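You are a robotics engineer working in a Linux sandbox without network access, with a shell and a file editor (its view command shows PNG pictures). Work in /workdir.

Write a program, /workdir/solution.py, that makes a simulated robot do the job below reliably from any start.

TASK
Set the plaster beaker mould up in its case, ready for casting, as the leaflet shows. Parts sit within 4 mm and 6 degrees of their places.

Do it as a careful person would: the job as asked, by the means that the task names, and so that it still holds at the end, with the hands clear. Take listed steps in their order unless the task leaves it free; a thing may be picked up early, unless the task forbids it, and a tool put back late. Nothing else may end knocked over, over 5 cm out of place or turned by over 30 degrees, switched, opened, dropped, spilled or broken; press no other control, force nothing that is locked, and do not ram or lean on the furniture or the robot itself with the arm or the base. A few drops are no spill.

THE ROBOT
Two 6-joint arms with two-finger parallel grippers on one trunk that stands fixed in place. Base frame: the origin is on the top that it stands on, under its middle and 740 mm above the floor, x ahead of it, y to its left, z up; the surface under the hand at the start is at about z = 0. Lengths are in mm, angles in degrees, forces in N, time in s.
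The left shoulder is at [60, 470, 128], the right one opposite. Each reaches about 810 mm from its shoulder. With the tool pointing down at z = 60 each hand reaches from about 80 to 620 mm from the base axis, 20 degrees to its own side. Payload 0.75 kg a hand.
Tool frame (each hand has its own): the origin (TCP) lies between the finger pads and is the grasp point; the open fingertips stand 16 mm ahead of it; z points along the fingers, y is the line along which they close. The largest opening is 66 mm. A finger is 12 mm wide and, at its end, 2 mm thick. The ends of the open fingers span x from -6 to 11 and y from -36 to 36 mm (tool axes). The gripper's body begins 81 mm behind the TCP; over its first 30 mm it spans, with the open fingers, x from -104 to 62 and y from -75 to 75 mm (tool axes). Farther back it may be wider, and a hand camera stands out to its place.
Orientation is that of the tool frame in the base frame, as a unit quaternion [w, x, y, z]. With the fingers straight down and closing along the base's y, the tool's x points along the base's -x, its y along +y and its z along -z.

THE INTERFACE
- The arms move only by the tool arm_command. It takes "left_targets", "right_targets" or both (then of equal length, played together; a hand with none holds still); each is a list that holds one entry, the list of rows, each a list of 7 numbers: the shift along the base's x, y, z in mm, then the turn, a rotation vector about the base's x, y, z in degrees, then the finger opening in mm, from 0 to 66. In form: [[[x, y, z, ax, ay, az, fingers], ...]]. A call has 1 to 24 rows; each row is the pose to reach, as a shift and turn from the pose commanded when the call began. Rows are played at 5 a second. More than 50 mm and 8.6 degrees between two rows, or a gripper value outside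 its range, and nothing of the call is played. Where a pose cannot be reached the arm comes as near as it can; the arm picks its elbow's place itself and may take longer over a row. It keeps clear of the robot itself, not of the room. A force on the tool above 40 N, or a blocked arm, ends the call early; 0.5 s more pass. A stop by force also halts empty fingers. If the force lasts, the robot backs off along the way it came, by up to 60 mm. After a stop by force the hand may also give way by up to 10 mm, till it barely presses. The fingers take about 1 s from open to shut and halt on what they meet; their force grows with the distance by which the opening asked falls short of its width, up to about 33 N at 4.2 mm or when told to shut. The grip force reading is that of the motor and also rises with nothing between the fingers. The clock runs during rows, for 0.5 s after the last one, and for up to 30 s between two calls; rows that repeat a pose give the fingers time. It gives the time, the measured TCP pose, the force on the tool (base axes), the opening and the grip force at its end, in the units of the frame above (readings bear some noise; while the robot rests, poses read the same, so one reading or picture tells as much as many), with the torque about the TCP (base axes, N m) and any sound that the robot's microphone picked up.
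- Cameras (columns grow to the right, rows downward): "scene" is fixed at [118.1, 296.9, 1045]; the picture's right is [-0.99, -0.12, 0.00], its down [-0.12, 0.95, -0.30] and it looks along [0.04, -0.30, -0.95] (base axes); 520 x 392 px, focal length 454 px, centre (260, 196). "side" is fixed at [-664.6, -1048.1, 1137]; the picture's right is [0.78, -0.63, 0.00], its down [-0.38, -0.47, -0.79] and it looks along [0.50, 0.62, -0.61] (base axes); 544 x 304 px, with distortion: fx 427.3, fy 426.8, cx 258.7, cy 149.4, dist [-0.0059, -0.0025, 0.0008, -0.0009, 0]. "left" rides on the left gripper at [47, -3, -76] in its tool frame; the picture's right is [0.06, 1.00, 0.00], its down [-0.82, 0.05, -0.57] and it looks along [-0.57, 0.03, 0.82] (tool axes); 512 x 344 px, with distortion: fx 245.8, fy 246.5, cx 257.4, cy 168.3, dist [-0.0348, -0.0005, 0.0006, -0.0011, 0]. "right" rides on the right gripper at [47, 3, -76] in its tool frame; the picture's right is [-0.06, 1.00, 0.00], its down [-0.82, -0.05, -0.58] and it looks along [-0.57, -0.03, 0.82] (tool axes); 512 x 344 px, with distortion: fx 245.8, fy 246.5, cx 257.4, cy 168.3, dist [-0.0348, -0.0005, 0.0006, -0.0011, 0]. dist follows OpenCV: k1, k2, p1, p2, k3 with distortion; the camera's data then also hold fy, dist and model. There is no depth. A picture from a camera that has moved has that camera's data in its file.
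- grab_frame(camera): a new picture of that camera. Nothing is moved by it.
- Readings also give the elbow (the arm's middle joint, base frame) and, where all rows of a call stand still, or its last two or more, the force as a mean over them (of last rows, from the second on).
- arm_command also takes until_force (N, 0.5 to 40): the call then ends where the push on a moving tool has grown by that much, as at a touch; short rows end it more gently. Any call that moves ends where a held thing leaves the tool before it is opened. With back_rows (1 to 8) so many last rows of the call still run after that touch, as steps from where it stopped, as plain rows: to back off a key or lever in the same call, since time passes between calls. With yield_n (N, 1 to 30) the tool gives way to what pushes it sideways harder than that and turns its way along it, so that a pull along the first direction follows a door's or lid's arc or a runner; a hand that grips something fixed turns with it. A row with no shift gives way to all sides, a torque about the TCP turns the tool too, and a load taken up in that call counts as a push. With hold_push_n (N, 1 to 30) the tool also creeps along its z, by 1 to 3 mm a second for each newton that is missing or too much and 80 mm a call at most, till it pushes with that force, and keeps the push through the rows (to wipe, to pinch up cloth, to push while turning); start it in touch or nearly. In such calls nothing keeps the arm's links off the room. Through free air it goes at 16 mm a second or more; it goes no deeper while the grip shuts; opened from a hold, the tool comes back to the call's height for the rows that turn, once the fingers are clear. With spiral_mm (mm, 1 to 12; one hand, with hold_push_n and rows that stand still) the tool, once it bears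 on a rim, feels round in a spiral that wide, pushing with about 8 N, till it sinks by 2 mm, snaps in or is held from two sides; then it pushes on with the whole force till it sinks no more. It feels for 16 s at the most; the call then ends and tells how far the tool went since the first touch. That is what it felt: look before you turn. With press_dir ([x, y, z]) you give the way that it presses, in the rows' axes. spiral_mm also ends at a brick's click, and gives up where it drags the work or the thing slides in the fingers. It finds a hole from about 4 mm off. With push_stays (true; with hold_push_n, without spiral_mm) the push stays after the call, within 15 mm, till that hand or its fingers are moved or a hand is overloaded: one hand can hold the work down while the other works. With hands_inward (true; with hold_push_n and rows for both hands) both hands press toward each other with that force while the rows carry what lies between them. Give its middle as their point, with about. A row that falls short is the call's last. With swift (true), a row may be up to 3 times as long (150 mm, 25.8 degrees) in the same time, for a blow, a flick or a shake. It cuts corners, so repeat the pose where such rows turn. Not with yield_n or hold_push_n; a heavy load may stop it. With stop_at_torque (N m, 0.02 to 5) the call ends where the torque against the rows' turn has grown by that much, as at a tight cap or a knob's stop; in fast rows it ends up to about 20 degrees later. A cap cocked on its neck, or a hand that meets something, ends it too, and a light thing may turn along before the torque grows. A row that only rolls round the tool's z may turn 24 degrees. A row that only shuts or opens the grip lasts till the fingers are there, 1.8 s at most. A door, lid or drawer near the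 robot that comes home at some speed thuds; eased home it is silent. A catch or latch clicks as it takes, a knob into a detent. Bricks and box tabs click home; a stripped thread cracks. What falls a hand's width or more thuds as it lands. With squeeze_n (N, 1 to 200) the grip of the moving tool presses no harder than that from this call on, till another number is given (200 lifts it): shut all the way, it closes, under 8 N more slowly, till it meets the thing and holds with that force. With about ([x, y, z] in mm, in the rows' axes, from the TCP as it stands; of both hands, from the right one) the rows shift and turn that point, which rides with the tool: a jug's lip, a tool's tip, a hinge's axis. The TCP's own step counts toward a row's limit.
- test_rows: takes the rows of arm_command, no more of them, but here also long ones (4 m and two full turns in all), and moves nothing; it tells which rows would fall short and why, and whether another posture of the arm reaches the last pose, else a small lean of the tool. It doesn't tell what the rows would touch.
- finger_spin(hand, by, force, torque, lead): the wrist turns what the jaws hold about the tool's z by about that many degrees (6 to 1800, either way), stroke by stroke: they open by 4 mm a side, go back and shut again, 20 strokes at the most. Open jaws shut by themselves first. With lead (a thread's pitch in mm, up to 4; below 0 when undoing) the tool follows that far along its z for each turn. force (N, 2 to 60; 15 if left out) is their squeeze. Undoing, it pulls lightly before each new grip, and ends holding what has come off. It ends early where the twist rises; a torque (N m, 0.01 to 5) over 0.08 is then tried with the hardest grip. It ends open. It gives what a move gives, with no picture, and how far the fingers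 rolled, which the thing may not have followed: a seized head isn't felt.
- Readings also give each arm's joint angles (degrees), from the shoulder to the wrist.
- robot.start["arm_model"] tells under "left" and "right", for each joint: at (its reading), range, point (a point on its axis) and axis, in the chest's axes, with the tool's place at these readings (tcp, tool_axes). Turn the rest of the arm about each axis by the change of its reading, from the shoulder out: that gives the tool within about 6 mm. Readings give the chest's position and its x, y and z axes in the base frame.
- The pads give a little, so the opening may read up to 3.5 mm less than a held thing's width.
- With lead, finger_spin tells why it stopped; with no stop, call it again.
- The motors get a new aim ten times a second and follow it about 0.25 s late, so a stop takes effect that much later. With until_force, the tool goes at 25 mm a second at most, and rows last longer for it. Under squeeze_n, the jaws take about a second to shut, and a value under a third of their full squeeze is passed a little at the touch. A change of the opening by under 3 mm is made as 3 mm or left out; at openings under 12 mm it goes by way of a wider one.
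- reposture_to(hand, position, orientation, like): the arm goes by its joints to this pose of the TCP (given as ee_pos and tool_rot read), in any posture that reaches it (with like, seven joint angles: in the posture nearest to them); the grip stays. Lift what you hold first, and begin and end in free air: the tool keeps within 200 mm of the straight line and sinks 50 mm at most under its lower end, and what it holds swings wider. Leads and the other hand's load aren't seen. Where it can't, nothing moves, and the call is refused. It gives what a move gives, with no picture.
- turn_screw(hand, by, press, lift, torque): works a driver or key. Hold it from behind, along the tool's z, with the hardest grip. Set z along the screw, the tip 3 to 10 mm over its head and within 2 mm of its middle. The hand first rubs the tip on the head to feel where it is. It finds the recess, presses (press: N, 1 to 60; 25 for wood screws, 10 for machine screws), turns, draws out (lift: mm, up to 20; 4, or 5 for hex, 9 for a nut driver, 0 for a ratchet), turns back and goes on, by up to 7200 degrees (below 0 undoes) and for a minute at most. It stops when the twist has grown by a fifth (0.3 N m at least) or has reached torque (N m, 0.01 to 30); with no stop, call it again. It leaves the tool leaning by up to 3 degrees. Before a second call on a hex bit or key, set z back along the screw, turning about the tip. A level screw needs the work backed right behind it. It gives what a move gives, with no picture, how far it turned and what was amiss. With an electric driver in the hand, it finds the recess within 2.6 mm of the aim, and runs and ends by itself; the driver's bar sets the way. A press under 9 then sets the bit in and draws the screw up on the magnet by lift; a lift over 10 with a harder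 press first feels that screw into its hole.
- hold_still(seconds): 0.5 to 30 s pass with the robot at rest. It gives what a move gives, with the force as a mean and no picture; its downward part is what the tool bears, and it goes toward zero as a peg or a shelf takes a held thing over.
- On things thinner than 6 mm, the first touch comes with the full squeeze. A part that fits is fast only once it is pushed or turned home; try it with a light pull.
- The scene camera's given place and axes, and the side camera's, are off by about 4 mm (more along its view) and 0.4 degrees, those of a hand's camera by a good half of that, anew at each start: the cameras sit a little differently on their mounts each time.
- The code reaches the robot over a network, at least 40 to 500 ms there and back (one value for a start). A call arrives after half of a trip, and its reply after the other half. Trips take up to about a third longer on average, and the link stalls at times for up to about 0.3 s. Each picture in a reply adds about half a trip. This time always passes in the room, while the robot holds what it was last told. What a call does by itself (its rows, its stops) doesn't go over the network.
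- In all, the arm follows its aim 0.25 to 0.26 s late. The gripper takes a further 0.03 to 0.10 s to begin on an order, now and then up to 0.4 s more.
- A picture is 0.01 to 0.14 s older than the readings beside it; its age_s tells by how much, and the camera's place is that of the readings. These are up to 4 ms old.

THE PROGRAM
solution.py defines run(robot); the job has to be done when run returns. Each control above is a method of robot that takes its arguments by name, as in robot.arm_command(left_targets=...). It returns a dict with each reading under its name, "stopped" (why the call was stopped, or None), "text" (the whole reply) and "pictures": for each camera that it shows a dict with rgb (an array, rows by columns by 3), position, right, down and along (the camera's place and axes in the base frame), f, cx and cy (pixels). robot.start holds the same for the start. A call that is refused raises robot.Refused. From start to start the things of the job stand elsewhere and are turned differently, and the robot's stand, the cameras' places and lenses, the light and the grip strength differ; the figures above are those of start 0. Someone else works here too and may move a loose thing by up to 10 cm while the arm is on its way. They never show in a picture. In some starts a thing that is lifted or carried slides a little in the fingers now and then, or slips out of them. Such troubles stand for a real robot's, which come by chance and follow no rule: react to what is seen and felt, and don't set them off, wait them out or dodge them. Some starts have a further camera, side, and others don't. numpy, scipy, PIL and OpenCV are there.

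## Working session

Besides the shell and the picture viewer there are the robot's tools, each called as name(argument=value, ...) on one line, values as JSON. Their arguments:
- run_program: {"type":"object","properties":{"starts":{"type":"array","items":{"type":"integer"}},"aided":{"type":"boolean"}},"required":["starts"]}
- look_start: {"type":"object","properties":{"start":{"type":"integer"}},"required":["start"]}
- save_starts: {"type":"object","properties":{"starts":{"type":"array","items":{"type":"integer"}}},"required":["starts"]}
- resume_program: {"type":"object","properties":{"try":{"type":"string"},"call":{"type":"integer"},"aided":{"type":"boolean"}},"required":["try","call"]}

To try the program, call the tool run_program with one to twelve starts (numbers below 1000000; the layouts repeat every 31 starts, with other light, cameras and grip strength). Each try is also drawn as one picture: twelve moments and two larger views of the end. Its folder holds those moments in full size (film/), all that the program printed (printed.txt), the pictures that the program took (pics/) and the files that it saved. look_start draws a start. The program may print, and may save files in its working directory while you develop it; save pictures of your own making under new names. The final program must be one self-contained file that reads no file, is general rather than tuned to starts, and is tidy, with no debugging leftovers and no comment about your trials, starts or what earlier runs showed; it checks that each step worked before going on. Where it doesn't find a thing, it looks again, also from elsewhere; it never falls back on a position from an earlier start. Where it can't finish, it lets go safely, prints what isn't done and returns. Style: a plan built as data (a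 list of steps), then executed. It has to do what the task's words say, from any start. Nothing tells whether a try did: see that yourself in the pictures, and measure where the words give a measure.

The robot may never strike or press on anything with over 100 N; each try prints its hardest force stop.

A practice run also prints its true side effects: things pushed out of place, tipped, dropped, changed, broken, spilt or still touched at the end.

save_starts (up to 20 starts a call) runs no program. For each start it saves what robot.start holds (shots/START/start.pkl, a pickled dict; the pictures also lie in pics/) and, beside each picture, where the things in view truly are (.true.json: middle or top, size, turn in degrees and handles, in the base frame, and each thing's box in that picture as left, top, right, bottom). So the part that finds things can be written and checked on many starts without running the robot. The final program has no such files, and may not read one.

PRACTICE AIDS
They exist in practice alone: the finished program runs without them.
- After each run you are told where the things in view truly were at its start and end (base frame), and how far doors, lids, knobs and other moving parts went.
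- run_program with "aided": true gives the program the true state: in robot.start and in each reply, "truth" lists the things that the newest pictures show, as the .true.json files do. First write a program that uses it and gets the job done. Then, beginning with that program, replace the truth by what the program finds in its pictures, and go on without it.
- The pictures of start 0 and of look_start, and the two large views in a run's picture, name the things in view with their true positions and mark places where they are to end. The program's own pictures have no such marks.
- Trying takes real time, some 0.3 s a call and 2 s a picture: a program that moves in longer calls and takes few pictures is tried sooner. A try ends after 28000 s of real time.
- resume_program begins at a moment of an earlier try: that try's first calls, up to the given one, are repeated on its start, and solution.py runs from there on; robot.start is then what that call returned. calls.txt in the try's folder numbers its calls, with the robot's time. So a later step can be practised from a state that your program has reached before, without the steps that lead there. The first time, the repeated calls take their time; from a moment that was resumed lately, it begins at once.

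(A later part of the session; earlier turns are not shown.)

```bash
cd /workdir && cat src/a_geometry.py && cat src/b_vision.py
```

```text
"""Sets the plaster beaker mould up in its case, as its leaflet shows.

The parts are found by fitting their shapes to the cameras' pictures. One Kalman
filter keeps their poses together with the errors of both arms and all cameras,
so that a part can be brought to its place more finely than the arms read.
Lengths are in mm and angles in degrees; a pose is a 4 x 4 matrix, and a twist
is a shift followed by a rotation vector.
"""
import itertools
from dataclasses import astuple, dataclass, replace
from functools import cached_property

import cv2
import numpy as np
from scipy.spatial import ConvexHull
from scipy.spatial.transform import Rotation

RADIAN = np.pi / 180


class Setback(Exception):
    """Something is not as expected; the step is to be taken up afresh."""


# ---------------------------------------------------------------- poses

def shift(x=0.0, y=0.0, z=0.0):
    pose = np.eye(4)
    pose[:3, 3] = x, y, z
    return pose


def turn(axis, angle):
    pose = np.eye(4)
    i, j = {'x': (1, 2), 'y': (2, 0), 'z': (0, 1)}[axis]
    pose[i, i] = pose[j, j] = np.cos(angle * RADIAN)
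    pose[j, i] = np.sin(angle * RADIAN)
    pose[i, j] = -pose[j, i]
    return pose


def standing(x, y, yaw, z=0.0):
    return shift(x, y, z) @ turn('z', yaw)


def pose_from(rotation, position):
    pose = shift(*position)
    pose[:3, :3] = rotation
    return pose


def from_twist(twist):
    return pose_from(cv2.Rodrigues(np.asarray(twist[3:], float) * RADIAN)[0], twist[:3])


def to_twist(pose):
    return np.r_[pose[:3, 3], Rotation.from_matrix(pose[:3, :3]).as_rotvec(degrees=True)]


def inverse(pose):
    return pose_from(pose[:3, :3].T, -pose[:3, :3].T @ pose[:3, 3])


def carry(pose, points):
    return np.asarray(points) @ pose[:3, :3].T + pose[:3, 3]


def adjoint(pose):
    """Matrix that rewrites a small twist from this pose's frame into its parent's."""
    matrix = np.zeros((6, 6))
    x, y, z = pose[:3, 3] * RADIAN
    matrix[:3, :3] = matrix[3:, 3:] = pose[:3, :3]
    matrix[:3, 3:] = np.array([[0, -z, y], [z, 0, -x], [-y, x, 0]]) @ pose[:3, :3]
    return matrix


def yaw_of(pose):
    return np.arctan2(pose[1, 0], pose[0, 0]) / RADIAN


def lean_of(pose):
    return np.arccos(np.clip(pose[2, 2], -1, 1)) / RADIAN


def unit(vectors):
    return vectors / np.maximum(np.linalg.norm(vectors, axis=-1, keepdims=True), 1e-9)


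def ramp(value, low, high):
    return np.clip((value - low) / (high - low), 0, 1)


# ---------------------------------------------------------------- shapes

class Shape:
    """A solid of quads, lofted through rings of points that run anticlockwise.

    A loft that ends on its first ring is a tube; any other gets two lids.
    """

    def __init__(self, *lofts):
        corners, quads = [], []
        for loft in lofts:
            tube = np.array_equal(loft[0], loft[-1])
            rings = np.array(loft[:-1] if tube else loft, float)
            count, size = rings.shape[:2]
            index = sum(map(len, corners)) + np.arange(count * size).reshape(count, size)
            corners.append(rings.reshape(-1, 3))
            for i in range(len(loft) - 1):
                low, high = index[i], index[(i + 1) % count]
                quads += zip(low, np.roll(low, -1), np.roll(high, -1), high)
            if not tube:
                for lid in (index[-1], index[0, ::-1]):
                    quads += [(lid[k], lid[k + 1], lid[-2 - k], lid[-1 - k]) for k in range(size // 2 - 1)]
        self.corners, self.quads = np.vstack(corners), np.array(quads)
        self.triangles = np.vstack([self.quads[:, [0, 1, 2]], self.quads[:, [0, 2, 3]]])
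        a, b, c, d = self.corners[self.quads.T]
        self.normals = unit(np.cross(c - a, d - b))
        face = {(quad[k - 1], quad[k]): f for f, quad in enumerate(quads) for k in range(4)}
        edges = np.array([(i, j, f, face[j, i]) for (i, j), f in face.items() if i < j])
        flatness = (self.normals[edges[:, 2]] * self.normals[edges[:, 3]]).sum(1)
        self.edges = edges[flatness < 0.9999]
        self.sharp = flatness[flatness < 0.9999] < 0.8
        self.low, self.high = self.corners.min(0), self.corners.max(0)

    @cached_property
    def hull(self):
        """The planes of its convex hull."""
        planes = ConvexHull(self.corners).equations
        return planes[np.unique(np.round(planes[:, :3] * 5), axis=0, return_index=True)[1]]

    @cached_property
    def skin(self):
        """Points about a centimetre apart all over it."""
        points = [self.corners]
        for a, b, c, d in self.corners[self.quads]:
            along, across = (2 + int(np.linalg.norm(end - a) / 13) for end in (b, d))
            points.append(np.linspace(np.linspace(a, b, along), np.linspace(d, c, along), across).reshape(-1, 3))
        points = np.vstack(points)
        return points[np.unique(np.round(points / 7), axis=0, return_index=True)[1]]


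class Obstacles:
    """Solids, each given as a shape and a pose, for judging clearances."""

    def __init__(self, solids):
        planes = [shape.hull @ inverse(pose) for shape, pose in solids]
        self.planes = np.vstack(planes).astype(np.float32)
        self.starts = np.cumsum([0] + [len(some) for some in planes[:-1]])

    def gap(self, solids):
        """About the least distance from other solids to these; below 0 where they overlap."""
        points = np.vstack([carry(pose, shape.skin) for shape, pose in solids]).astype(np.float32)
        heights = self.planes[:, :3] @ points.T + self.planes[:, 3:]
        return np.maximum.reduceat(heights, self.starts).min()


def ring(outline, z):
    return np.c_[outline, np.full(len(outline), z)]


def arc(radius, start, end, count):
    angles = np.linspace(start, end, count) * RADIAN
    return radius * np.c_[np.cos(angles), np.sin(angles)]


def circle(radius, count=32):
    return arc(radius, 0, 360, count + 1)[:-1]


def oblong(x0, x1, y0, y1):
    return np.array([[x1, y0], [x1, y1], [x0, y1], [x0, y0]], float)


def square(half):
    return oblong(-half, half, -half, half)


def rounded_square(half, radius):
    centres = oblong(-1, 1, -1, 1)[[1, 2, 3, 0]] * (half - radius)
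    return np.vstack([centre + arc(radius, 90 * k, 90 * k + 90, 6) for k, centre in enumerate(centres)])


def block(x0, x1, y0, y1, z0, z1):
    return [ring(oblong(x0, x1, y0, y1), z) for z in (z0, z1)]


def turned(profile, centre=(0, 0), count=32):
    return [ring(circle(radius, count) + centre, z) for radius, z in profile]


def side_section(outer, cavity):
    return np.vstack([np.linspace((-outer, -outer), (outer, -outer), 9), arc(cavity, -45, -135, 9)])


def collar_section():
    notch = np.vstack([(47.5, 0), arc(20.5, 0, -180, 17), (-47.5, 0)])
    return np.vstack([np.c_[notch[::-1, 0], np.full(len(notch), -47.5)], notch])


def case_loft():
    def wall(inset, z):
        return ring(rounded_square(87.7 - inset, 4 - inset), z)

    def pocket(z):
        return ring(rounded_square(POCKET, 0.02), z)

    recess = arc(17.4, 7.5, 352.5, 24)
    quarter = arc(2.9, 0, 90, 5)
    return ([wall(2.9 - x, 2.9 - y) for x, y in quarter[::-2]]
            + [wall(2.9 - x, RIM - 2.9 + y) for x, y in quarter]
            + [pocket(RIM), pocket(FLOOR), ring(recess, FLOOR), ring(recess, FLOOR - 9)])


@dataclass(frozen=True, eq=False)
class Kind:
    """A kind of thing. The origin of a mould part lies on the mould's axis, at its bottom."""
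    name: str
    shape: Shape
    paint: str            # its colour class in a picture
    top: np.ndarray       # outline of its top face
    base: np.ndarray      # outline of a section low down
    period: int           # the turn after which it looks the same; 0 if it is round


RIM, FLOOR, POCKET = 62.0, 28.0, 53.0
SHOULDER_HEIGHT, SIDE_HEIGHT, COLLAR_HEIGHT, PEG_HEIGHT, SPIGOT_HEIGHT = 65.3, 84.7, 24.0, 8.0, 13.2

CASE = Kind('case', Shape(case_loft()), 'plaster', ring(square(86), RIM), ring(square(86), 2), 90)
FOOT = Kind('foot piece',
            Shape(turned([(15, 0), (15, 8), (25.2, 8), (25.2, 21), (19.2, 21), (19.2, 26)])),
            'plaster', ring(circle(25), 21), ring(circle(25), 8), 0)
SIDE = Kind('side piece',
            Shape([ring(side_section(*size), z) for *size, z in
                   [(51.7, 25.6, 0), (51.7, 31.15, 65.3), (47.5, 31.151, 65.3), (47.5, 32.8, 84.7)]],
                  *[turned([(5.15, 84.69), (2.7, 90.8)], (x, -39.9), 12) for x in (-24, 24)]),
            'plaster', ring(side_section(47.5, 32.8), 84.7), ring(side_section(51.7, 25.6), 2), 360)
COLLAR = Kind('collar half', Shape([ring(collar_section(), z) for z in (0, 24)]),
              'plaster', ring(collar_section(), 24), ring(collar_section(), 2), 360)
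BAND_OUTLINE = np.array([(54, -54), (54, -6.5), (83.5, -6.5), (83.5, 6.5), (54, 6.5), (54, 54)])
BAND_OUTLINE = np.vstack([BAND_OUTLINE, -BAND_OUTLINE])
BAND = Kind('band',
            Shape([ring(square(half), z) for half, z in
                   [(53.6, 0.3), (53.6, 31.7), (48.8, 31.7), (48.8, 0.3), (53.6, 0.3)]],
                  block(53.6, 83.7, -6.7, 6.7, 9.7, 31.6), block(-83.7, -53.6, -6.7, 6.7, 9.7, 31.6)),
            'blue', ring(BAND_OUTLINE, 32), ring(BAND_OUTLINE, 12), 180)
CUP = Kind('filling cup',
           Shape(turned([(18.5, 0), (18.8, 13.2), (25.1, 13.2), (28.7, 50), (25.2, 50),
                         (23.1, 21.6), (16.4, 15.7), (16.4, 0), (18.5, 0)])),
           'red', ring(circle(28.7), 50), ring(circle(25), 14), 0)
LEAFLET_FACE = np.array([(213, -97, 0), (213, 79, 251), (-213, 79, 251), (-213, -97, 0)], float)
LEAFLET = Kind('leaflet', Shape([LEAFLET_FACE + (0, 3, 0), LEAFLET_FACE]),
               'plaster', LEAFLET_FACE, LEAFLET_FACE, 360)


class Rest:
    """A way in which a kind of thing rests on the table: upright, or tipped about its x by an angle."""

    def __init__(self, kind, tipped=0.0):
        corners = carry(turn('x', tipped), kind.shape.corners)
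        low, high = corners.min(0), corners.max(0)
        self.kind, self.tipped, self.period = kind, tipped, 360 if tipped else kind.period
        self.pose = shift(*-(low + high)[:2] / 2, -low[2]) @ turn('x', tipped)
        outline = kind.shape.corners[ConvexHull(corners[:, :2]).vertices]
        self.top, self.base = (carry(self.pose, outline if tipped else own) for own in (kind.top, kind.base))


UPRIGHT = {kind: Rest(kind) for kind in (LEAFLET, CASE, BAND, CUP, SIDE, COLLAR, FOOT)}
FALLEN = [Rest(SIDE, 90), Rest(SIDE, -93.45), Rest(CUP, 84.4)]

# The robot, as far as it hides or may touch things. A finger is given from its inner tip face.
FINGER_SECTIONS = [(-79, -22, 22, 5, 31), (-58, -29, 30, 4.5, 31), (-43, -28, 31, 4, 29), (-31, -21, 21.5, 3.5, 24),
                   (-19, -16, 17, 2.5, 18), (0, -9.5, 13, 0.8, 10), (18.8, -3, 9, -0.6, 2.2)]
FINGERS = {side: Shape([ring(oblong(x0, x1, *sorted((side * y0, side * y1))), z)
                        for z, x0, x1, y0, y1 in FINGER_SECTIONS]) for side in (-1, 1)}
FINGER_TIP = shift(2.5, 0, 16)
FINGER_EDGE = np.array([(15.5, 16.82, -19.2), (7.7, 1.09, 18.4), (7.45, 0.08, 16.1), (-1.6, 0, 16), (-16, 3.96, -24.2)])
GRIPPER_BLOCKS = [(-27, 24, -78, 78, -107, -78), (24, 63, -14, 14, -102, -74), (-112, -30, -24, 24, -146, -97),
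                  (-38, 34, -32, 32, -235, -105)]
GRIPPER = [Shape(block(*size)) for size in GRIPPER_BLOCKS]
FOREARM = Shape(block(-30, 30, -36, 36, -30, 300))
UPPER_ARM = [Shape(block(-22, 22, -30, 30, 0, 330)), Shape(block(0, 85, -48, 48, 250, 335))]
ARM_BASE = [Shape(block(*size)) for size in [(-100, 100, -45, 45, -128, -106), (-45, 45, -100, 100, -128, -106),
                                             (-78, 78, -78, 78, -128, -106), (-190, 60, -58, 58, -128, -50),
                                             (-48, 48, -55, 55, -50, 40)]]
MAST = [(Shape(block(-48, 48, -48, 48, 0, 60)), np.eye(4)),
        (Shape(block(-32, 32, -32, 32, 0, 500)), shift(0, 0, 60) @ turn('y', -21))]
TABLE = Shape(block(-1000, 1500, -1500, 1500, -500, 0)), np.eye(4)
DOWN = turn('y', 180)


# ---------------------------------------------------------------- pictures

def read_at(image, pixels, outside=0.0):
    pixels = np.atleast_2d(pixels).astype(np.float32)
    grid = pixels if pixels.ndim == 3 else pixels[None]
    values = np.concatenate([cv2.remap(image, grid[k:k + 30000], None, cv2.INTER_LINEAR, borderValue=(outside,) * 3)
                             for k in range(0, len(grid), 30000)])
    return values if pixels.ndim == 3 else values[0]


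def blur(image, sigma):
    return cv2.GaussianBlur(image, (0, 0), sigma)


def camera_pose(picture):
    axes = np.array([picture['right'], picture['down'], picture['along']]).T
    return pose_from(Rotation.from_matrix(axes).as_matrix(), picture['position'])


class View:
    """An undistorted picture. Its paint maps are 1 on a colour class and -1 on the green table."""

    def __init__(self, picture):
        self.focal = np.array([picture['f'], picture.get('fy', picture['f'])])
        self.centre = np.array([picture['cx'], picture['cy']]) - 0.5
        rgb = np.ascontiguousarray(picture['rgb'], np.float32)
        self.size = np.array(rgb.shape[1::-1])
        if picture.get('dist') is not None:
            lens = np.array([[self.focal[0], 0, self.centre[0]], [0, self.focal[1], self.centre[1]], [0, 0, 1]])
            maps = cv2.initUndistortRectifyMap(lens, np.array(picture['dist'], float), None, lens,
                                               rgb.shape[1::-1], cv2.CV_32FC1)
            rgb = np.clip(cv2.remap(rgb, *maps, cv2.INTER_CUBIC, borderMode=cv2.BORDER_REPLICATE), 0, 255)
        grain = np.percentile(np.linalg.norm(np.diff(blur(rgb, 0.7), axis=1), axis=2), 30)
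        rgb = rgb * np.clip(min(1.1 / (grain + 0.01), 170 / (np.percentile(rgb, 90) + 1)), 1, 2.5).item()
        self.rgb = blur(rgb, 0.7)
        red, green, blue = np.log(blur(rgb, 1.0) + 6).transpose(2, 0, 1)
        greenness, warmth, light = green - (red + blue) / 2, red - blue, (red + green + blue) / 3
        on_table = (greenness > 0.07) & (abs(warmth) < 0.25) & (light > 3.7)
        table_green, table_light = ((np.median(greenness[on_table]), np.median(light[on_table]))
                                    if on_table.mean() > 0.03 else (0.11, 4.2))
        blueness = ramp(-warmth, 0.22, 0.42)
        redness = ramp(warmth, 0.35, 0.6) * ramp(-greenness, 0.05, 0.15)
        plain = (1 - blueness) * (1 - redness)
        table = plain * ramp(greenness - table_green, -0.062, -0.028) * ramp(table_light - light, -0.6, -0.4)
        plaster = plain * (1 - table) * ramp(light - table_light, -0.3, 0.0)
        self.paint = {'plaster': plaster - table, 'blue': blueness - table, 'red': redness - table,
                      'black': ramp(table_light - light, -0.3, 0.8) * 2 - 1}
        self.glow = {'plaster': plaster * ramp(light, table_light - 0.3, np.percentile(light, 99.5)),
                     'blue': blueness, 'red': redness}
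        for maps in (self.paint, self.glow):
            maps.update({name: image.astype(np.float32) for name, image in maps.items()})
        self._ridges = None

    def project(self, points):
        return points[..., :2] / np.maximum(points[..., 2:], 1) * self.focal + self.centre

    def rays(self, pixels):
        return np.c_[(pixels - self.centre) / self.focal, np.ones(len(pixels))]

    def shows(self, pixels, margin=4):
        return ((pixels > margin) & (pixels < self.size - 1 - margin)).all(-1)

    def ridges(self):
        """Edge strength from 0 to 1, for eight directions of the edge's normal."""
        if self._ridges is None:
            gx, gy = (cv2.Sobel(self.rgb, cv2.CV_32F, *order, ksize=3) / 8 for order in ((1, 0), (0, 1)))
            xx, xy, yy = (gx * gx).mean(2), (gx * gy).mean(2), (gy * gy).mean(2)
            along = [c * c * xx + 2 * c * s * xy + s * s * yy for c, s in arc(1, 0, 157.5, 8).tolist()]
            self._ridges = [ramp(np.sqrt(np.maximum(7 * a - 6 * (xx + yy), 0)), 1, 7) for a in along]
        return self._ridges

    def nearest_edge(self, pixels, normals, reach):
        """Offset along each normal of the likeliest edge within reach, and its strength."""
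        steps = np.arange(-reach - 1.5, reach + 1.51, 0.5)
        line = pixels[:, None] + normals[:, None] * steps[:, None]
        across = normals[:, None, ::-1] * (-1.2, 1.2)
        profile = (read_at(self.rgb, line - across) + read_at(self.rgb, line) + read_at(self.rgb, line + across)) / 3
        slope = np.linalg.norm(profile[:, 2:] - profile[:, :-2], axis=2) / 1.73
        slope *= self.shows(line[:, 1:-1], 1.5)
        before, at, after = slope[:, :-2], slope[:, 1:-1], slope[:, 2:]
        merit = (at >= before) * (at > after) * np.sqrt(at) * np.exp(-0.5 * (steps[2:-2] / (0.6 * reach)) ** 2)
        best = np.arange(len(pixels)), merit.argmax(1)
        bend = np.minimum(before[best] - 2 * at[best] + after[best], -1e-6)
        fine = 0.25 * np.clip((before[best] - after[best]) / bend, -1, 1)
        return steps[2:-2][best[1]] + fine, at[best] * (merit[best] > 0)


class Blockers:
    """The faces that solids turn to a camera, for telling what they hide."""

    def __init__(self, solids):
        self.solids = []
        for shape, pose in solids:
            faces = carry(pose, shape.corners)[shape.triangles]
            normals = np.cross(faces[:, 1] - faces[:, 0], faces[:, 2] - faces[:, 0])
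            depths = (normals * faces[:, 0]).sum(1)
            front = (depths < -1e-6) & (faces[:, :, 2].max(1) > 5)
            if front.any():
                faces = faces[front]
                flat = faces[:, :, :2] / np.maximum(faces[:, :, 2:], 0.01)
                sides = np.cross(faces, np.roll(faces, -1, 1)).transpose(1, 2, 0).astype(np.float32)
                self.solids.append((flat.min((0, 1)), flat.max((0, 1)), sides, normals[front], depths[front]))

    def hide(self, points):
        rays = points / points[:, 2:]
        hidden = np.zeros(len(points), bool)
        for low, high, sides, normals, depths in self.solids:
            near = np.flatnonzero(~hidden & ((rays[:, :2] >= low) & (rays[:, :2] <= high)).all(1))
            ray, face = np.nonzero((rays[near].astype(np.float32) @ sides <= 0).all(0))
            ray = near[ray]
            depth = depths[face] / np.minimum((rays[ray] * normals[face]).sum(1), -1e-9)
            hidden[ray[depth < points[ray, 2] - 1]] = True
        return hidden


@dataclass(frozen=True)
class Match:
    """How well a thing's edges lie on a picture."""
    samples: int = 0
    sharp: float = 0.0      # share of the samples that lie on an edge
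    filled: float = 0.0     # from -1 (table inside its outline) to 1 (its own colour)

    @property
    def seen(self):
        return self.samples >= 25

    @property
    def good(self):
        return self.seen and self.sharp > (0.42 if self.filled > 0.2 else 0.55)

    @property
    def bad(self):
        return self.seen and self.sharp < (0.3 if self.filled > -0.1 else 0.5)


class Edges:
    """Points along the edges of one thing that a camera should see, in the thing's frame."""

    def __init__(self, view, paint, points, tangents, outer):
        self.view, self.paint, self.points, self.tangents, self.outer = view, paint, points, tangents, outer

    @classmethod
    def of_shape(cls, view, kind, pose, blockers):
        shape = kind.shape
        corners = carry(pose, shape.corners)
        front = (shape.normals @ pose[:3, :3].T * corners[shape.quads[:, 0]]).sum(1) < 0
        left, right = front[shape.edges[:, 2]], front[shape.edges[:, 3]]
        chosen = ((left != right) | (shape.sharp & left)) & (corners[shape.edges[:, :2], 2].min(1) > 10)
        ends = np.where(left[:, None], shape.edges[:, :2], shape.edges[:, 1::-1])[chosen]
        pixels = view.project(corners)
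        lengths = np.minimum(np.linalg.norm(pixels[ends[:, 1]] - pixels[ends[:, 0]], axis=1), 900)
        run = np.r_[0, np.cumsum(lengths)]
        marks = np.arange(0.5, run[-1], np.clip(run[-1] / 250, 2, 5))
        edge = np.searchsorted(run, marks) - 1
        start, end = shape.corners[ends[edge].T]
        points = start + (end - start) * ((marks - run[edge]) / lengths[edge])[:, None]
        keep = view.shows(view.project(carry(pose, points)))
        keep[keep] = ~blockers.hide(carry(pose, points[keep]))
        edges = cls(view, kind.paint, points[keep], unit(end - start)[keep], (left != right)[chosen][edge][keep])
        pixels, normals = edges.project(pose)
        edges.outer &= ~blockers.hide(view.rays(pixels + 2.5 * normals) * 5000)
        return edges

    @classmethod
    def of_fingers(cls, view, opening):
        points, tangents = [], []
        for side in (-1, 1):
            line = (FINGER_EDGE + (0, opening / 2, 0)) * (1, side, 1)
            for i, first, last, count in ((0, 0.35, 0.95, 14), (2, 0.15, 0.85, 6), (3, 0.06, 0.8, 16)):
                points += list(line[i] + np.linspace(first, last, count)[:, None] * (line[i + 1] - line[i]))
                tangents += [unit(line[i + 1] - line[i]) * side] * count
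        return cls(view, 'black', np.array(points), np.array(tangents), np.ones(len(points), bool))

    def project(self, pose):
        """Pixels and outward normals, with the thing at this pose before the camera."""
        pixels = self.view.project(carry(pose, self.points))
        along = unit(self.view.project(carry(pose, self.points + 0.1 * self.tangents)) - pixels)
        return pixels, along[:, ::-1] * (-1, 1)

    def equations(self, pose, reach):
        """Normal equations for the twist of the thing that brings its edges onto the picture's."""
        pixels, normals = self.project(pose)
        offsets, strengths = self.view.nearest_edge(pixels, normals, reach)
        points = carry(pose, self.points)
        gain = normals * self.view.focal / points[:, 2:]
        gain = np.c_[gain, -(gain * points[:, :2]).sum(1) / points[:, 2]] @ pose[:3, :3]
        rows = np.c_[gain, np.cross(self.points, gain) * RADIAN]
        weights = np.minimum(strengths / 10, 1) ** 2 / (1 + (4 * offsets / reach) ** 2) / (reach / 2) ** 2
        weights *= ~contested(pixels, normals, offsets)
        return rows.T @ (rows * weights[:, None]), rows.T @ (weights * offsets)

    def match(self, pose):
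        if len(self.points) == 0:
            return Match()
        pixels, normals = self.project(pose)
        offsets, strengths = self.view.nearest_edge(pixels, normals, 2.5)
        weights = np.where(self.outer, 1, 0.5)
        inside = read_at(self.view.paint[self.paint], pixels - 1.5 * normals)
        return Match(len(pixels), np.average((abs(offsets) < 1) * ramp(strengths, 1, 3), weights=weights),
                     np.average(inside, weights=weights))


def contested(pixels, normals, offsets):
    """Which samples have found an edge that lies nearer to another, parallel line of their shape."""
    apart = (pixels + offsets[:, None] * normals)[:, None] - pixels
    across = abs(apart[..., 0] * normals[:, 0] + apart[..., 1] * normals[:, 1])
    along = abs(apart[..., 0] * normals[:, 1] - apart[..., 1] * normals[:, 0])
    return ((across < abs(offsets)[:, None] - 0.7) & (along < 3) & (abs(normals @ normals.T) > 0.95)).any(1)


def seek(view, sighted, covariance, frame):
    """The twist, in a frame given before the camera, that best lays some edges onto the picture.

    It draws twists from the covariance and narrows the draw round the best of them.
    """
    rng = np.random.default_rng(0)
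    points = np.vstack([carry(inverse(frame) @ pose, edges.points) for edges, pose in sighted])
    normals = np.vstack([edges.project(pose)[1] for edges, pose in sighted])
    paints = np.concatenate([np.where(edges.outer, edges.paint, '') for edges, _ in sighted])
    some = rng.permutation(len(points))[:220]
    points, normals, paints = points[some], normals[some], paints[some]
    directions = np.round(np.arctan2(normals[:, 1], normals[:, 0]) * 8 / np.pi).astype(int) % 8
    covariance = covariance + 1e-6 * np.eye(6)
    mean, spread = np.zeros(6), 1.7 * covariance
    for count, width in ((2500, 5), (700, 4), (500, 3), (400, 2), (400, 1.3)):
        twists = mean + rng.standard_normal((count, 6)) @ np.linalg.cholesky(spread).T
        twists[0] = mean
        moved = points @ Rotation.from_rotvec(twists[:, 3:], degrees=True).as_matrix().transpose(0, 2, 1)
        pixels = view.project(carry(frame, moved + twists[:, None, :3]))
        score = -0.004 * (twists @ np.linalg.inv(covariance) * twists).sum(1)
        for k in np.unique(directions):
            ridge = blur(cv2.dilate(view.ridges()[k], None), width)
            score += read_at(ridge, pixels[:, directions == k], 0.1).sum(1) / len(points)
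        for paint in set(paints) - {''}:
            image, own = blur(view.paint[paint], 0.7 * width), paints == paint
            inside, outside = (read_at(image, pixels[:, own] + k * width * normals[own]) for k in (-1, 1))
            score += 0.5 * (inside - outside).sum(1) / len(points)
        best = twists[np.argsort(-score)[:20]]
        mean, spread = best[:5].mean(0), np.cov(best.T) + 0.04 * spread
    return best[0]


def along_outline(outline, count):
    """Evenly spaced points on an outline, and their outward directions."""
    steps = np.roll(outline, -1, 0) - outline
    lengths = np.linalg.norm(steps, axis=1)
    run = np.r_[0, np.cumsum(lengths)]
    marks = (np.arange(count) + 0.5) * run[-1] / count
    k = np.searchsorted(run, marks) - 1
    normal = unit(np.cross(outline, np.roll(outline, -1, 0)).sum(0))
    return outline[k] + steps[k] * ((marks - run[k]) / lengths[k])[:, None], unit(np.cross(steps[k], normal))


def scan(view, camera, rest, cells, yaws, taken, count):
    """The likeliest spots on the table for a resting thing, with its middle in one of the cells."""
    free = np.float32(~taken)
    paint, glow = view.paint[rest.kind.paint] * free, view.glow[rest.kind.paint]
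    margin = 14 if rest.kind is LEAFLET else 3
    (top, top_out), (base, base_out) = along_outline(rest.top, 28), along_outline(rest.base, 14)
    probes = np.vstack([top - margin * top_out, base - margin * base_out, top + (margin + 2) * top_out])
    middles = carry(inverse(camera), ring(cells, 0)).astype(np.float32)[:, None]

    def pixels_at(chosen, points, yaw):
        return view.project(middles[chosen] + (carry(turn('z', yaw), points) @ camera[:3, :3]).astype(np.float32))

    hopeful = np.flatnonzero(read_at(paint, pixels_at(slice(None), probes[:42], yaws[0])).max(1) > 0.5)
    found = []
    for yaw in yaws if len(hopeful) else ():
        likely = hopeful[read_at(paint, pixels_at(hopeful, probes[:42:6], yaw)).mean(1) > 0.3]
        if len(likely):
            pixels = pixels_at(likely, probes, yaw)
            clear = read_at(free, pixels[:, :28]) * read_at(free, pixels[:, 42:])
            contrast = (read_at(glow, pixels[:, :28]) - read_at(glow, pixels[:, 42:])) * clear
            score = read_at(paint, pixels[:, :42]).mean(1) + 1.5 * np.clip(contrast, -0.5, 0.5).mean(1)
            found += [(score[k], *cells[likely[k]], yaw) for k in np.argsort(-score)[:150]]
    found, spots = np.array(sorted(found, reverse=True)).reshape(-1, 4), []
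    while len(found) and len(spots) < count and found[0, 0] > 0.7:
        _, x, y, yaw = found[0]
        spots.append(standing(x, y, yaw))
        period = rest.period or 1
        apart = abs((found[:, 3] - yaw + period / 2) % period - period / 2)
        found = found[(np.hypot(found[:, 1] - x, found[:, 2] - y) > 7 * margin) | (apart > 35)]
    return spots


def fit_resting(view, camera, rest, spot, solids):
    """Refines the pose of a thing on the table; gives it with the merit of the fit."""
    kind, free = rest.kind, adjoint(inverse(rest.pose))[:, [0, 1, 5]]
    seen = inverse(camera) @ spot @ rest.pose
    for reaches in [(9, 7, 5)] * int(seen[2, 3] < 500) + [(6, 4, 3), (3, 2, 2)]:
        edges = Edges.of_shape(view, kind, seen, Blockers(solids + [(kind.shape, seen)]))
        if len(edges.points) < 10:
            return None, 0.0
        for reach in reaches:
            matrix, vector = edges.equations(seen, reach)
            spot = spot @ standing(*np.linalg.solve(free.T @ matrix @ free + 0.05 * np.eye(3), free.T @ vector))
            seen = inverse(camera) @ spot @ rest.pose
    (pixels, normals), match = edges.project(seen), edges.match(seen)
    beyond = read_at(view.paint[kind.paint], (pixels + 2.5 * normals)[edges.outer]) if edges.outer.any() else [0]
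    return spot @ rest.pose, match.seen * (match.sharp + 0.5 * match.filled - 0.3 * np.mean(beyond))


def silhouette(view, solids):
    mask = np.zeros(view.size[::-1], np.uint8)
    for shape, pose in solids:
        corners = carry(pose, shape.corners)
        pixels = np.clip(view.project(corners), -9999, 9999).round().astype(np.int32)
        for quad in shape.quads[corners[shape.quads, 2].min(1) > 5]:
            cv2.fillConvexPoly(mask, pixels[quad], 1)
    return mask > 0
```

```bash
cd /workdir && cat src/c_world.py
```

```text
# ---------------------------------------------------------------- kinematics

SHOULDERS = {'left': np.array([60.0, 470, 128]), 'right': np.array([60.0, -470, 128])}
JOINT_AXES = 'zyyzyz'
LINKS = [shift(), shift(), shift(60, 0, 300), shift(0, 0, 300), shift(), shift()]
HAND_LENGTH = 199.8
JOINTS_LOW = np.array([-165, -95, 23, -100, 14, -166])
JOINTS_HIGH = np.array([165, 64, 168, 100, 119, 166])


def joint_frames(side, joints):
    """The frame behind each joint, and last the tool's."""
    frames = [shift(*SHOULDERS[side])]
    for link, axis, angle in zip(LINKS, JOINT_AXES, joints):
        frames.append(frames[-1] @ link @ turn(axis, angle))
    return frames[1:] + [frames[-1] @ shift(z=HAND_LENGTH)]


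def tool_at(side, joints):
    return joint_frames(side, joints)[-1]


def joint_twists(frames):
    return np.array([adjoint(frame)[:, 3 + 'xyz'.index(axis)] for frame, axis in zip(frames, JOINT_AXES)]).T


def joints_for(side, tool):
    """Joint angles with the elbow up; beyond its reach the arm is stretched toward the pose."""
    wrist = tool[:3, 3] - HAND_LENGTH * tool[:3, 2] - SHOULDERS[side]
    upper, lower, offset = np.hypot(60, 300), 300, np.arctan2(60, 300)
    bend = np.arccos(np.clip((wrist @ wrist - upper ** 2 - lower ** 2) / (2 * upper * lower), -1, 1))
    rise = np.arctan2(np.hypot(*wrist[:2]), wrist[2]) - np.arctan2(lower * np.sin(bend), upper + lower * np.cos(bend))
    arm = np.array([np.arctan2(wrist[1], wrist[0]), rise - offset, bend + offset]) / RADIAN
    hand = (turn('z', arm[0]) @ turn('y', arm[1] + arm[2])).T @ tool
    return np.r_[arm, np.arctan2(hand[1, 2], hand[0, 2]) / RADIAN, lean_of(hand),
                 np.arctan2(hand[2, 1], -hand[2, 0]) / RADIAN]


def gripper_solids(tool, opening):
    return ([(shape, tool @ shift(y=side * opening / 2)) for side, shape in FINGERS.items()]
            + [(shape, tool) for shape in GRIPPER])


def within_limits(joints, margin=0.0):
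    return bool(((joints > JOINTS_LOW + margin) & (joints < JOINTS_HIGH - margin)).all())


# ---------------------------------------------------------------- what is known of the room

# How freely a thing moves, along and round each axis.
ON_TABLE = np.array([1, 1, 0.03, 0.03, 0.03, 1])
IN_FINGERS = np.array([0.8, 0.15, 1.2, 0.35, 1.5, 0.6])


class Node:
    """A frame that the filter estimates, relative to its parent or to the base."""

    def __init__(self, span, parent=None, pose=None):
        self.span, self.parent, self.pose = span, parent, pose

    def locate(self, change):
        """Its pose in the base frame after a change of the state, and its twist per further change."""
        pose, gain = self.parent.locate(change) if self.parent else (np.eye(4), np.zeros((6, len(change))))
        pose = pose @ self.pose @ from_twist(change[self.span])
        gain[:, self.span] += adjoint(pose)
        return pose, gain

    def commit(self, change):
        if self.pose is not None:
            self.pose = self.pose @ from_twist(change[self.span])

    @property
    def place(self):
        return self.parent.place @ self.pose if self.parent else self.pose


class Thing(Node):
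    """A part, the case or the leaflet; its pose is None while it is not found."""

    def __init__(self, span, kind):
        super().__init__(span)
        self.kind, self.last_seen = kind, None

    @property
    def middle(self):
        return carry(self.place, (self.kind.shape.low + self.kind.shape.high) / 2)

    @property
    def rest(self):
        rests = [UPRIGHT[self.kind]] + [rest for rest in FALLEN if rest.kind is self.kind]
        return max(rests, key=lambda rest: rest.pose[2, :3] @ self.place[2, :3])


class Hand:
    """An arm's true tool frame. It differs from the read one by errors of the arm's foot and
    joints, which stay, and by a small remainder that changes with the posture."""

    ERRORS = [6, 3, 2.5, 0.3, 0.35, 0.05] + [1, 0.5, 0.5, 2.8, 2, 1.8] + [0.35] * 3 + [0.08] * 3

    def __init__(self, span, side):
        self.span, self.side = span, side
        self.errors = np.zeros(18)
        self.joints, self.opening, self.joints_seen = None, None, None

    def frames(self, joints, errors=None):
        errors = self.errors if errors is None else errors
        foot = shift(*SHOULDERS[self.side]) @ from_twist(errors[:6]) @ shift(*-SHOULDERS[self.side])
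        frames = [foot @ frame for frame in joint_frames(self.side, joints + errors[6:12])]
        frames[-1] = frames[-1] @ from_twist(errors[12:])
        return frames

    def locate(self, change):
        frames = self.frames(self.joints, self.errors + change[self.span])
        gain = np.zeros((6, len(change)))
        gain[:, self.span] = np.hstack([adjoint(shift(*SHOULDERS[self.side])), joint_twists(frames),
                                        adjoint(frames[-1])])
        return frames[-1], gain

    def commit(self, change):
        self.errors = self.errors + change[self.span]

    @property
    def place(self):
        return self.frames(self.joints)[-1]

    def joints_for(self, tool):
        """The joint readings at which the tool is truly at this pose."""
        foot = shift(*SHOULDERS[self.side]) @ from_twist(self.errors[:6]) @ shift(*-SHOULDERS[self.side])
        return joints_for(self.side, inverse(foot) @ tool @ inverse(from_twist(self.errors[12:]))) - self.errors[6:12]

    def solids(self, joints=None, opening=None):
        """The fingers, then the gripper, then the arm's links."""
        frames = self.frames(self.joints if joints is None else joints)
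        return (gripper_solids(frames[-1], self.opening if opening is None else opening)
                + [(FOREARM, frames[2])] + [(shape, frames[1]) for shape in UPPER_ARM])


FIXTURES = MAST + [(shape, shift(*shoulder)) for shape in ARM_BASE for shoulder in SHOULDERS.values()]


class World:
    """Kalman filter over both arms, the cameras and the things."""

    def __init__(self, start):
        self.covariance = np.zeros((0, 0))
        self.hands = {side: Hand(self._extend(Hand.ERRORS), side) for side in SHOULDERS}
        self.read(start)
        self.cameras = {'scene': Node(self._extend([3, 3, 6, 0.3, 0.3, 0.3]), None,
                                      camera_pose(start['pictures']['scene']))}
        self.mounts = {}
        for side, hand in self.hands.items():
            self.mounts[side] = inverse(hand.place) @ camera_pose(start['pictures'][side])
            self.cameras[side] = Node(self._extend([1.7, 1.7, 3.2, 0.2, 0.2, 0.2]), hand, self.mounts[side])
        kinds = [LEAFLET, CASE, BAND, CUP, FOOT] + [SIDE] * 4 + [COLLAR] * 2
        self.things = [Thing(self._extend([1] * 6), kind) for kind in kinds]
        self.leaflet, self.case = self.things[:2]

    def _extend(self, sigmas):
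        size = len(self.covariance)
        self.covariance = np.diag(np.r_[np.diag(self.covariance), np.square(sigmas)])
        return slice(size, size + len(sigmas))

    def read(self, reply):
        for side, hand in self.hands.items():
            w, x, y, z = reply[f'{side}_tool_rot']
            tool = pose_from(Rotation.from_quat([x, y, z, w]).as_matrix(), reply[f'{side}_ee_pos'])
            hand.joints, hand.opening = joints_for(side, tool), reply[f'{side}_width']

    @property
    def known(self):
        return [thing for thing in self.things if thing.pose is not None]

    @property
    def missing(self):
        return [thing for thing in self.things if thing.pose is None]

    @property
    def lost_at(self):
        return [thing.last_seen for thing in self.missing if thing.last_seen]

    def put(self, thing, parent, place):
        """Starts a thing's estimate anew, at a pose in the base frame."""
        thing.parent, thing.pose = parent, inverse(parent.place) @ place if parent else place
        self.covariance[thing.span], self.covariance[:, thing.span] = 0, 0

    def loosen(self, thing, sigmas, frame=None):
        """Allows that a thing has moved by about so much, along and round a frame's axes: by default, level ones."""
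        gain = adjoint(inverse(thing.place) @ (shift(*thing.middle) if frame is None else frame)) * sigmas
        self.covariance = self.covariance.copy()
        self.covariance[thing.span, thing.span] += gain @ gain.T

    def forget(self, thing):
        thing.last_seen, thing.parent, thing.pose = tuple(thing.middle[:2]), None, None

    def solids(self, camera, without=()):
        """All that may hide something, as this camera has it before it."""
        solids = [(thing.kind.shape, thing.place) for thing in self.known if thing not in without] + FIXTURES
        for hand in self.hands.values():
            solids += hand.solids()[:2 if camera.parent is hand else None]
        return [(shape, inverse(camera.place) @ pose) for shape, pose in solids]

    def share_in_sight(self, point):
        """How much of the table round a point the camera above sees."""
        camera = self.cameras['scene']
        cells = np.mgrid[-100:101:20, -100:101:20].reshape(2, -1).T + point
        return 1 - Blockers(self.solids(camera)).hide(carry(inverse(camera.place), ring(cells, 10))).mean()

    def take_in(self, name, picture):
        """Notes where a picture was taken from, and gives its view."""
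        if name in self.hands:
            self.hands[name].joints = joints_for(name, camera_pose(picture) @ inverse(self.mounts[name]))
        for hand in self.hands.values():
            moved = np.inf if hand.joints_seen is None else np.linalg.norm(hand.joints - hand.joints_seen)
            kept, hand.joints_seen = 0.97 * np.exp(-moved / 40), hand.joints
            rest = slice(hand.span.stop - 6, hand.span.stop)
            hand.errors[12:] *= kept
            self.covariance[rest] *= kept
            self.covariance[:, rest] *= kept
            self.covariance[rest, rest] += (1 - kept ** 2) * np.diag(np.square(Hand.ERRORS[12:]))
        return View(picture)

    def before(self, camera, node, change):
        """A node's pose before a camera, and its twist there per change of the state."""
        (eye, eye_gain), (pose, gain) = camera.locate(change), node.locate(change)
        return inverse(eye) @ pose, adjoint(inverse(pose)) @ (gain - eye_gain)

    def _sight(self, view, camera, things, change):
        eye = camera.locate(change)[0]
        solids = [(shape, inverse(eye) @ camera.place @ pose) for shape, pose in self.solids(camera, self.known)]
        poses = {thing: inverse(eye) @ thing.locate(change)[0] for thing in self.known}
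        if camera.parent:
            solids[len(FIXTURES):] = self.solids(camera, self.known)[len(FIXTURES):]
        blockers = Blockers(solids + [(thing.kind.shape, pose) for thing, pose in poses.items()])
        sighted = {thing: Edges.of_shape(view, thing.kind, poses[thing], blockers) for thing in things}
        return {thing: edges for thing, edges in sighted.items() if len(edges.points) >= 12}

    def _solve(self, camera, sighted, change, reaches):
        """Iterated Kalman update; gives the change of the state and the covariance after it."""
        misfit = np.diag(np.square([0.15, 0.15, 0.15, 0.1, 0.1, 0.1]))
        for reach in reaches:
            information, pull = np.zeros_like(self.covariance), np.zeros(len(change))
            for node, edges in sighted.items():
                pose, gain = self.before(camera, node, change)
                matrix, vector = edges.equations(pose, reach)
                damp = np.linalg.inv(np.eye(6) + matrix @ misfit)
                information += gain.T @ damp @ matrix @ gain
                pull += gain.T @ damp @ vector
            after = np.linalg.solve(np.eye(len(change)) + self.covariance @ information, self.covariance)
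            change = after @ (information @ change + pull)
        return change, (after + after.T) / 2

    def _seek(self, view, camera, sighted, change):
        """Widens the search for some nodes that move as one, if they are too uncertain for tracking."""
        lead = max(sighted, key=lambda node: len(sighted[node].points))
        frame, gain = self.before(camera, lead, change)
        spread = gain @ self.covariance @ gain.T
        middle = sighted[lead].points.mean(0)
        size = np.linalg.norm(sighted[lead].points - middle, axis=1).max()
        local = adjoint(shift(*-middle)) @ spread @ adjoint(shift(*-middle)).T
        doubt = np.sqrt(np.trace(local[:3, :3]) + np.trace(local[3:, 3:]) * (size * RADIAN) ** 2)
        if doubt * view.focal[0] / carry(frame, middle)[2] < 4:
            return change
        pairs = [(edges, self.before(camera, node, change)[0]) for node, edges in sighted.items()]
        twist = seek(view, pairs, spread, frame)
        return change + self.covariance @ gain.T @ np.linalg.solve(spread + 1e-6 * np.eye(6), twist)

    def _commit(self, change, covariance):
        self.covariance = covariance
        for node in [*self.hands.values(), *self.cameras.values(), *self.things]:
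            node.commit(change)

    def fit_fingers(self, view, side):
        """Learns from the fingers in a hand's picture how its camera sits."""
        camera, hand = self.cameras[side], self.hands[side]
        sighted = {hand: Edges.of_fingers(view, hand.opening)}
        change = self._seek(view, camera, sighted, np.zeros(len(self.covariance)))
        change, covariance = self._solve(camera, sighted, change, (4, 3, 2, 2))
        match = sighted[hand].match(self.before(camera, hand, change)[0])
        if match.sharp > 0.7:
            self._commit(change, covariance)
        return match.sharp > 0.7

    def track(self, view, name, doubted=None):
        """Fits the known things to a picture, and tells how well each of them matches.

        The doubted thing, or else the whole scene, is sought more widely first. Things
        that do not match are left out of the update.
        """
        camera, none = self.cameras[name], np.zeros(len(self.covariance))
        things = [thing for thing in self.known if thing is not self.leaflet]
        matches = dict.fromkeys(self.things, Match())
        sighted, start = self._sight(view, camera, things, none), none
        room = {thing: edges for thing, edges in sighted.items()
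                if not (doubted and doubted in (thing, thing.parent)) and not isinstance(thing.parent, Hand)}
        if room:
            start = self._seek(view, camera, room, start)
        if doubted in sighted:
            if room:
                start = self._solve(camera, self._sight(view, camera, room, start), start, (6, 4, 3))[0]
            start = self._seek(view, camera, {doubted: sighted[doubted]}, start)
        if start.any():
            sighted = self._sight(view, camera, things, start)
        while sighted:
            change = self._solve(camera, sighted, start, (6, 5, 4, 3))[0]
            sighted = self._sight(view, camera, sighted, change)
            change, covariance = self._solve(camera, sighted, change, (3, 2, 2))
            matches.update({thing: edges.match(self.before(camera, thing, change)[0])
                            for thing, edges in sighted.items()})
            if not any(matches[thing].bad for thing in sighted):
                if any(matches[thing].good for thing in sighted):
                    self._commit(change, covariance)
                break
            sighted = {thing: edges for thing, edges in sighted.items() if not matches[thing].bad}
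        return matches

    def _match(self, views, thing):
        """How well a thing matches, on average, in those of some views that show it."""
        none, matches = np.zeros(len(self.covariance)), []
        for name, view in views.items():
            for edges in self._sight(view, self.cameras[name], [thing], none).values():
                matches.append(astuple(edges.match(self.before(self.cameras[name], thing, none)[0])))
        return Match(*np.average(matches, 0, [match[0] for match in matches])) if matches else Match()

    def refit(self, views, thing, spreads, frame=None):
        """Tracks a thing that may have moved, in views given by their cameras' names.

        While it matches poorly, ever wider moves are tried, led by one view or the other. The best fit stays.
        """
        nodes = [self, *self.hands.values(), *self.cameras.values(), *self.things]

        def state():
            return [dict(vars(node)) for node in nodes]

        def restore(saved):
            for node, values in zip(nodes, saved):
                vars(node).update(values)

        first, fits = state(), []
        for (width, sigmas), names in itertools.product(enumerate(spreads), itertools.permutations(views)):
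            restore(first)
            self.loosen(thing, sigmas, frame)
            for name in names:
                self.track(views[name], name, thing)
            match = self._match(views, thing)
            fits.append((match.sharp + 0.3 * match.filled - 0.06 * width, match, state()))
            if match.sharp > 0.68:
                break
        _, match, best = max(fits, key=lambda fit: fit[0])
        restore(best)
        return match

    def find_missing(self, view, name, barred=()):
        """Searches a picture for the missing things, anywhere on the table. One that was lost may have fallen over."""
        camera = self.cameras[name]
        for kinds in ([LEAFLET], [CASE], [BAND, CUP, SIDE, COLLAR, FOOT]):
            wanted = [thing.kind for thing in self.missing if thing.kind in kinds]
            lost = [thing.kind for thing in self.missing if thing.kind in kinds and thing.last_seen]
            if not wanted:
                continue
            rests = [UPRIGHT[kind] for kind in kinds if kind in wanted + [SIDE, COLLAR]]
            solids, offers = self.solids(camera), []
            taken = silhouette(view, solids)
            for rest in rests + [rest for rest in FALLEN if rest.kind in lost]:
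                for spot in scan(view, camera.place, rest, *search_grid(rest), taken, 6 + 2 * wanted.count(rest.kind)):
                    pose, merit = fit_resting(view, camera.place, rest, spot, solids)
                    allowed = all(np.hypot(*spot[:2, 3] - other) > 15 for other in barred)
                    if allowed and merit > (0.6 if rest.kind is LEAFLET else 1.22):
                        offers.append((merit, rest, pose))
            claimed = [(thing.kind, thing.place) for thing in self.known if not isinstance(thing.parent, Hand)]
            for _, rest, pose in sorted(offers, key=lambda offer: -offer[0]):
                if not any(overlap(rest.kind, pose, *other) for other in claimed):
                    claimed.append((rest.kind, pose))
                    thing = next((thing for thing in self.missing if thing.kind is rest.kind), None)
                    if thing:
                        self.put(thing, None, squared(rest.kind, pose))
                        self.loosen(thing, ON_TABLE * (4, 4, 1, 1, 1, 3))


def search_grid(rest):
    """The cells and the turns at which a resting thing is looked for."""
    if rest.kind is LEAFLET:
        return np.mgrid[380:850:9, -500:500:9].reshape(2, -1).T, np.arange(-130, -49, 4)
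    step = 5 if rest.kind is CASE else 3
    cells = np.mgrid[-100:660:step, -640:640:step].reshape(2, -1).T
    return cells, np.arange(0, rest.period or 1, 10 if rest.period == 360 else 5)


def overlap(kind, pose, other_kind, other_pose):
    """Whether two standing things would share their ground."""
    if LEAFLET in (kind, other_kind):
        return False
    one, other = [(kind.shape, pose)], [(other_kind.shape, other_pose)]
    return min(Obstacles(one).gap(other), Obstacles(other).gap(one)) < -3


def squared(kind, pose):
    """Of the case's like poses, the one in which its y points away from the robot."""
    if kind is not CASE:
        return pose
    return pose @ turn('z', -90 * np.round((yaw_of(pose) + 90) / 90))
```

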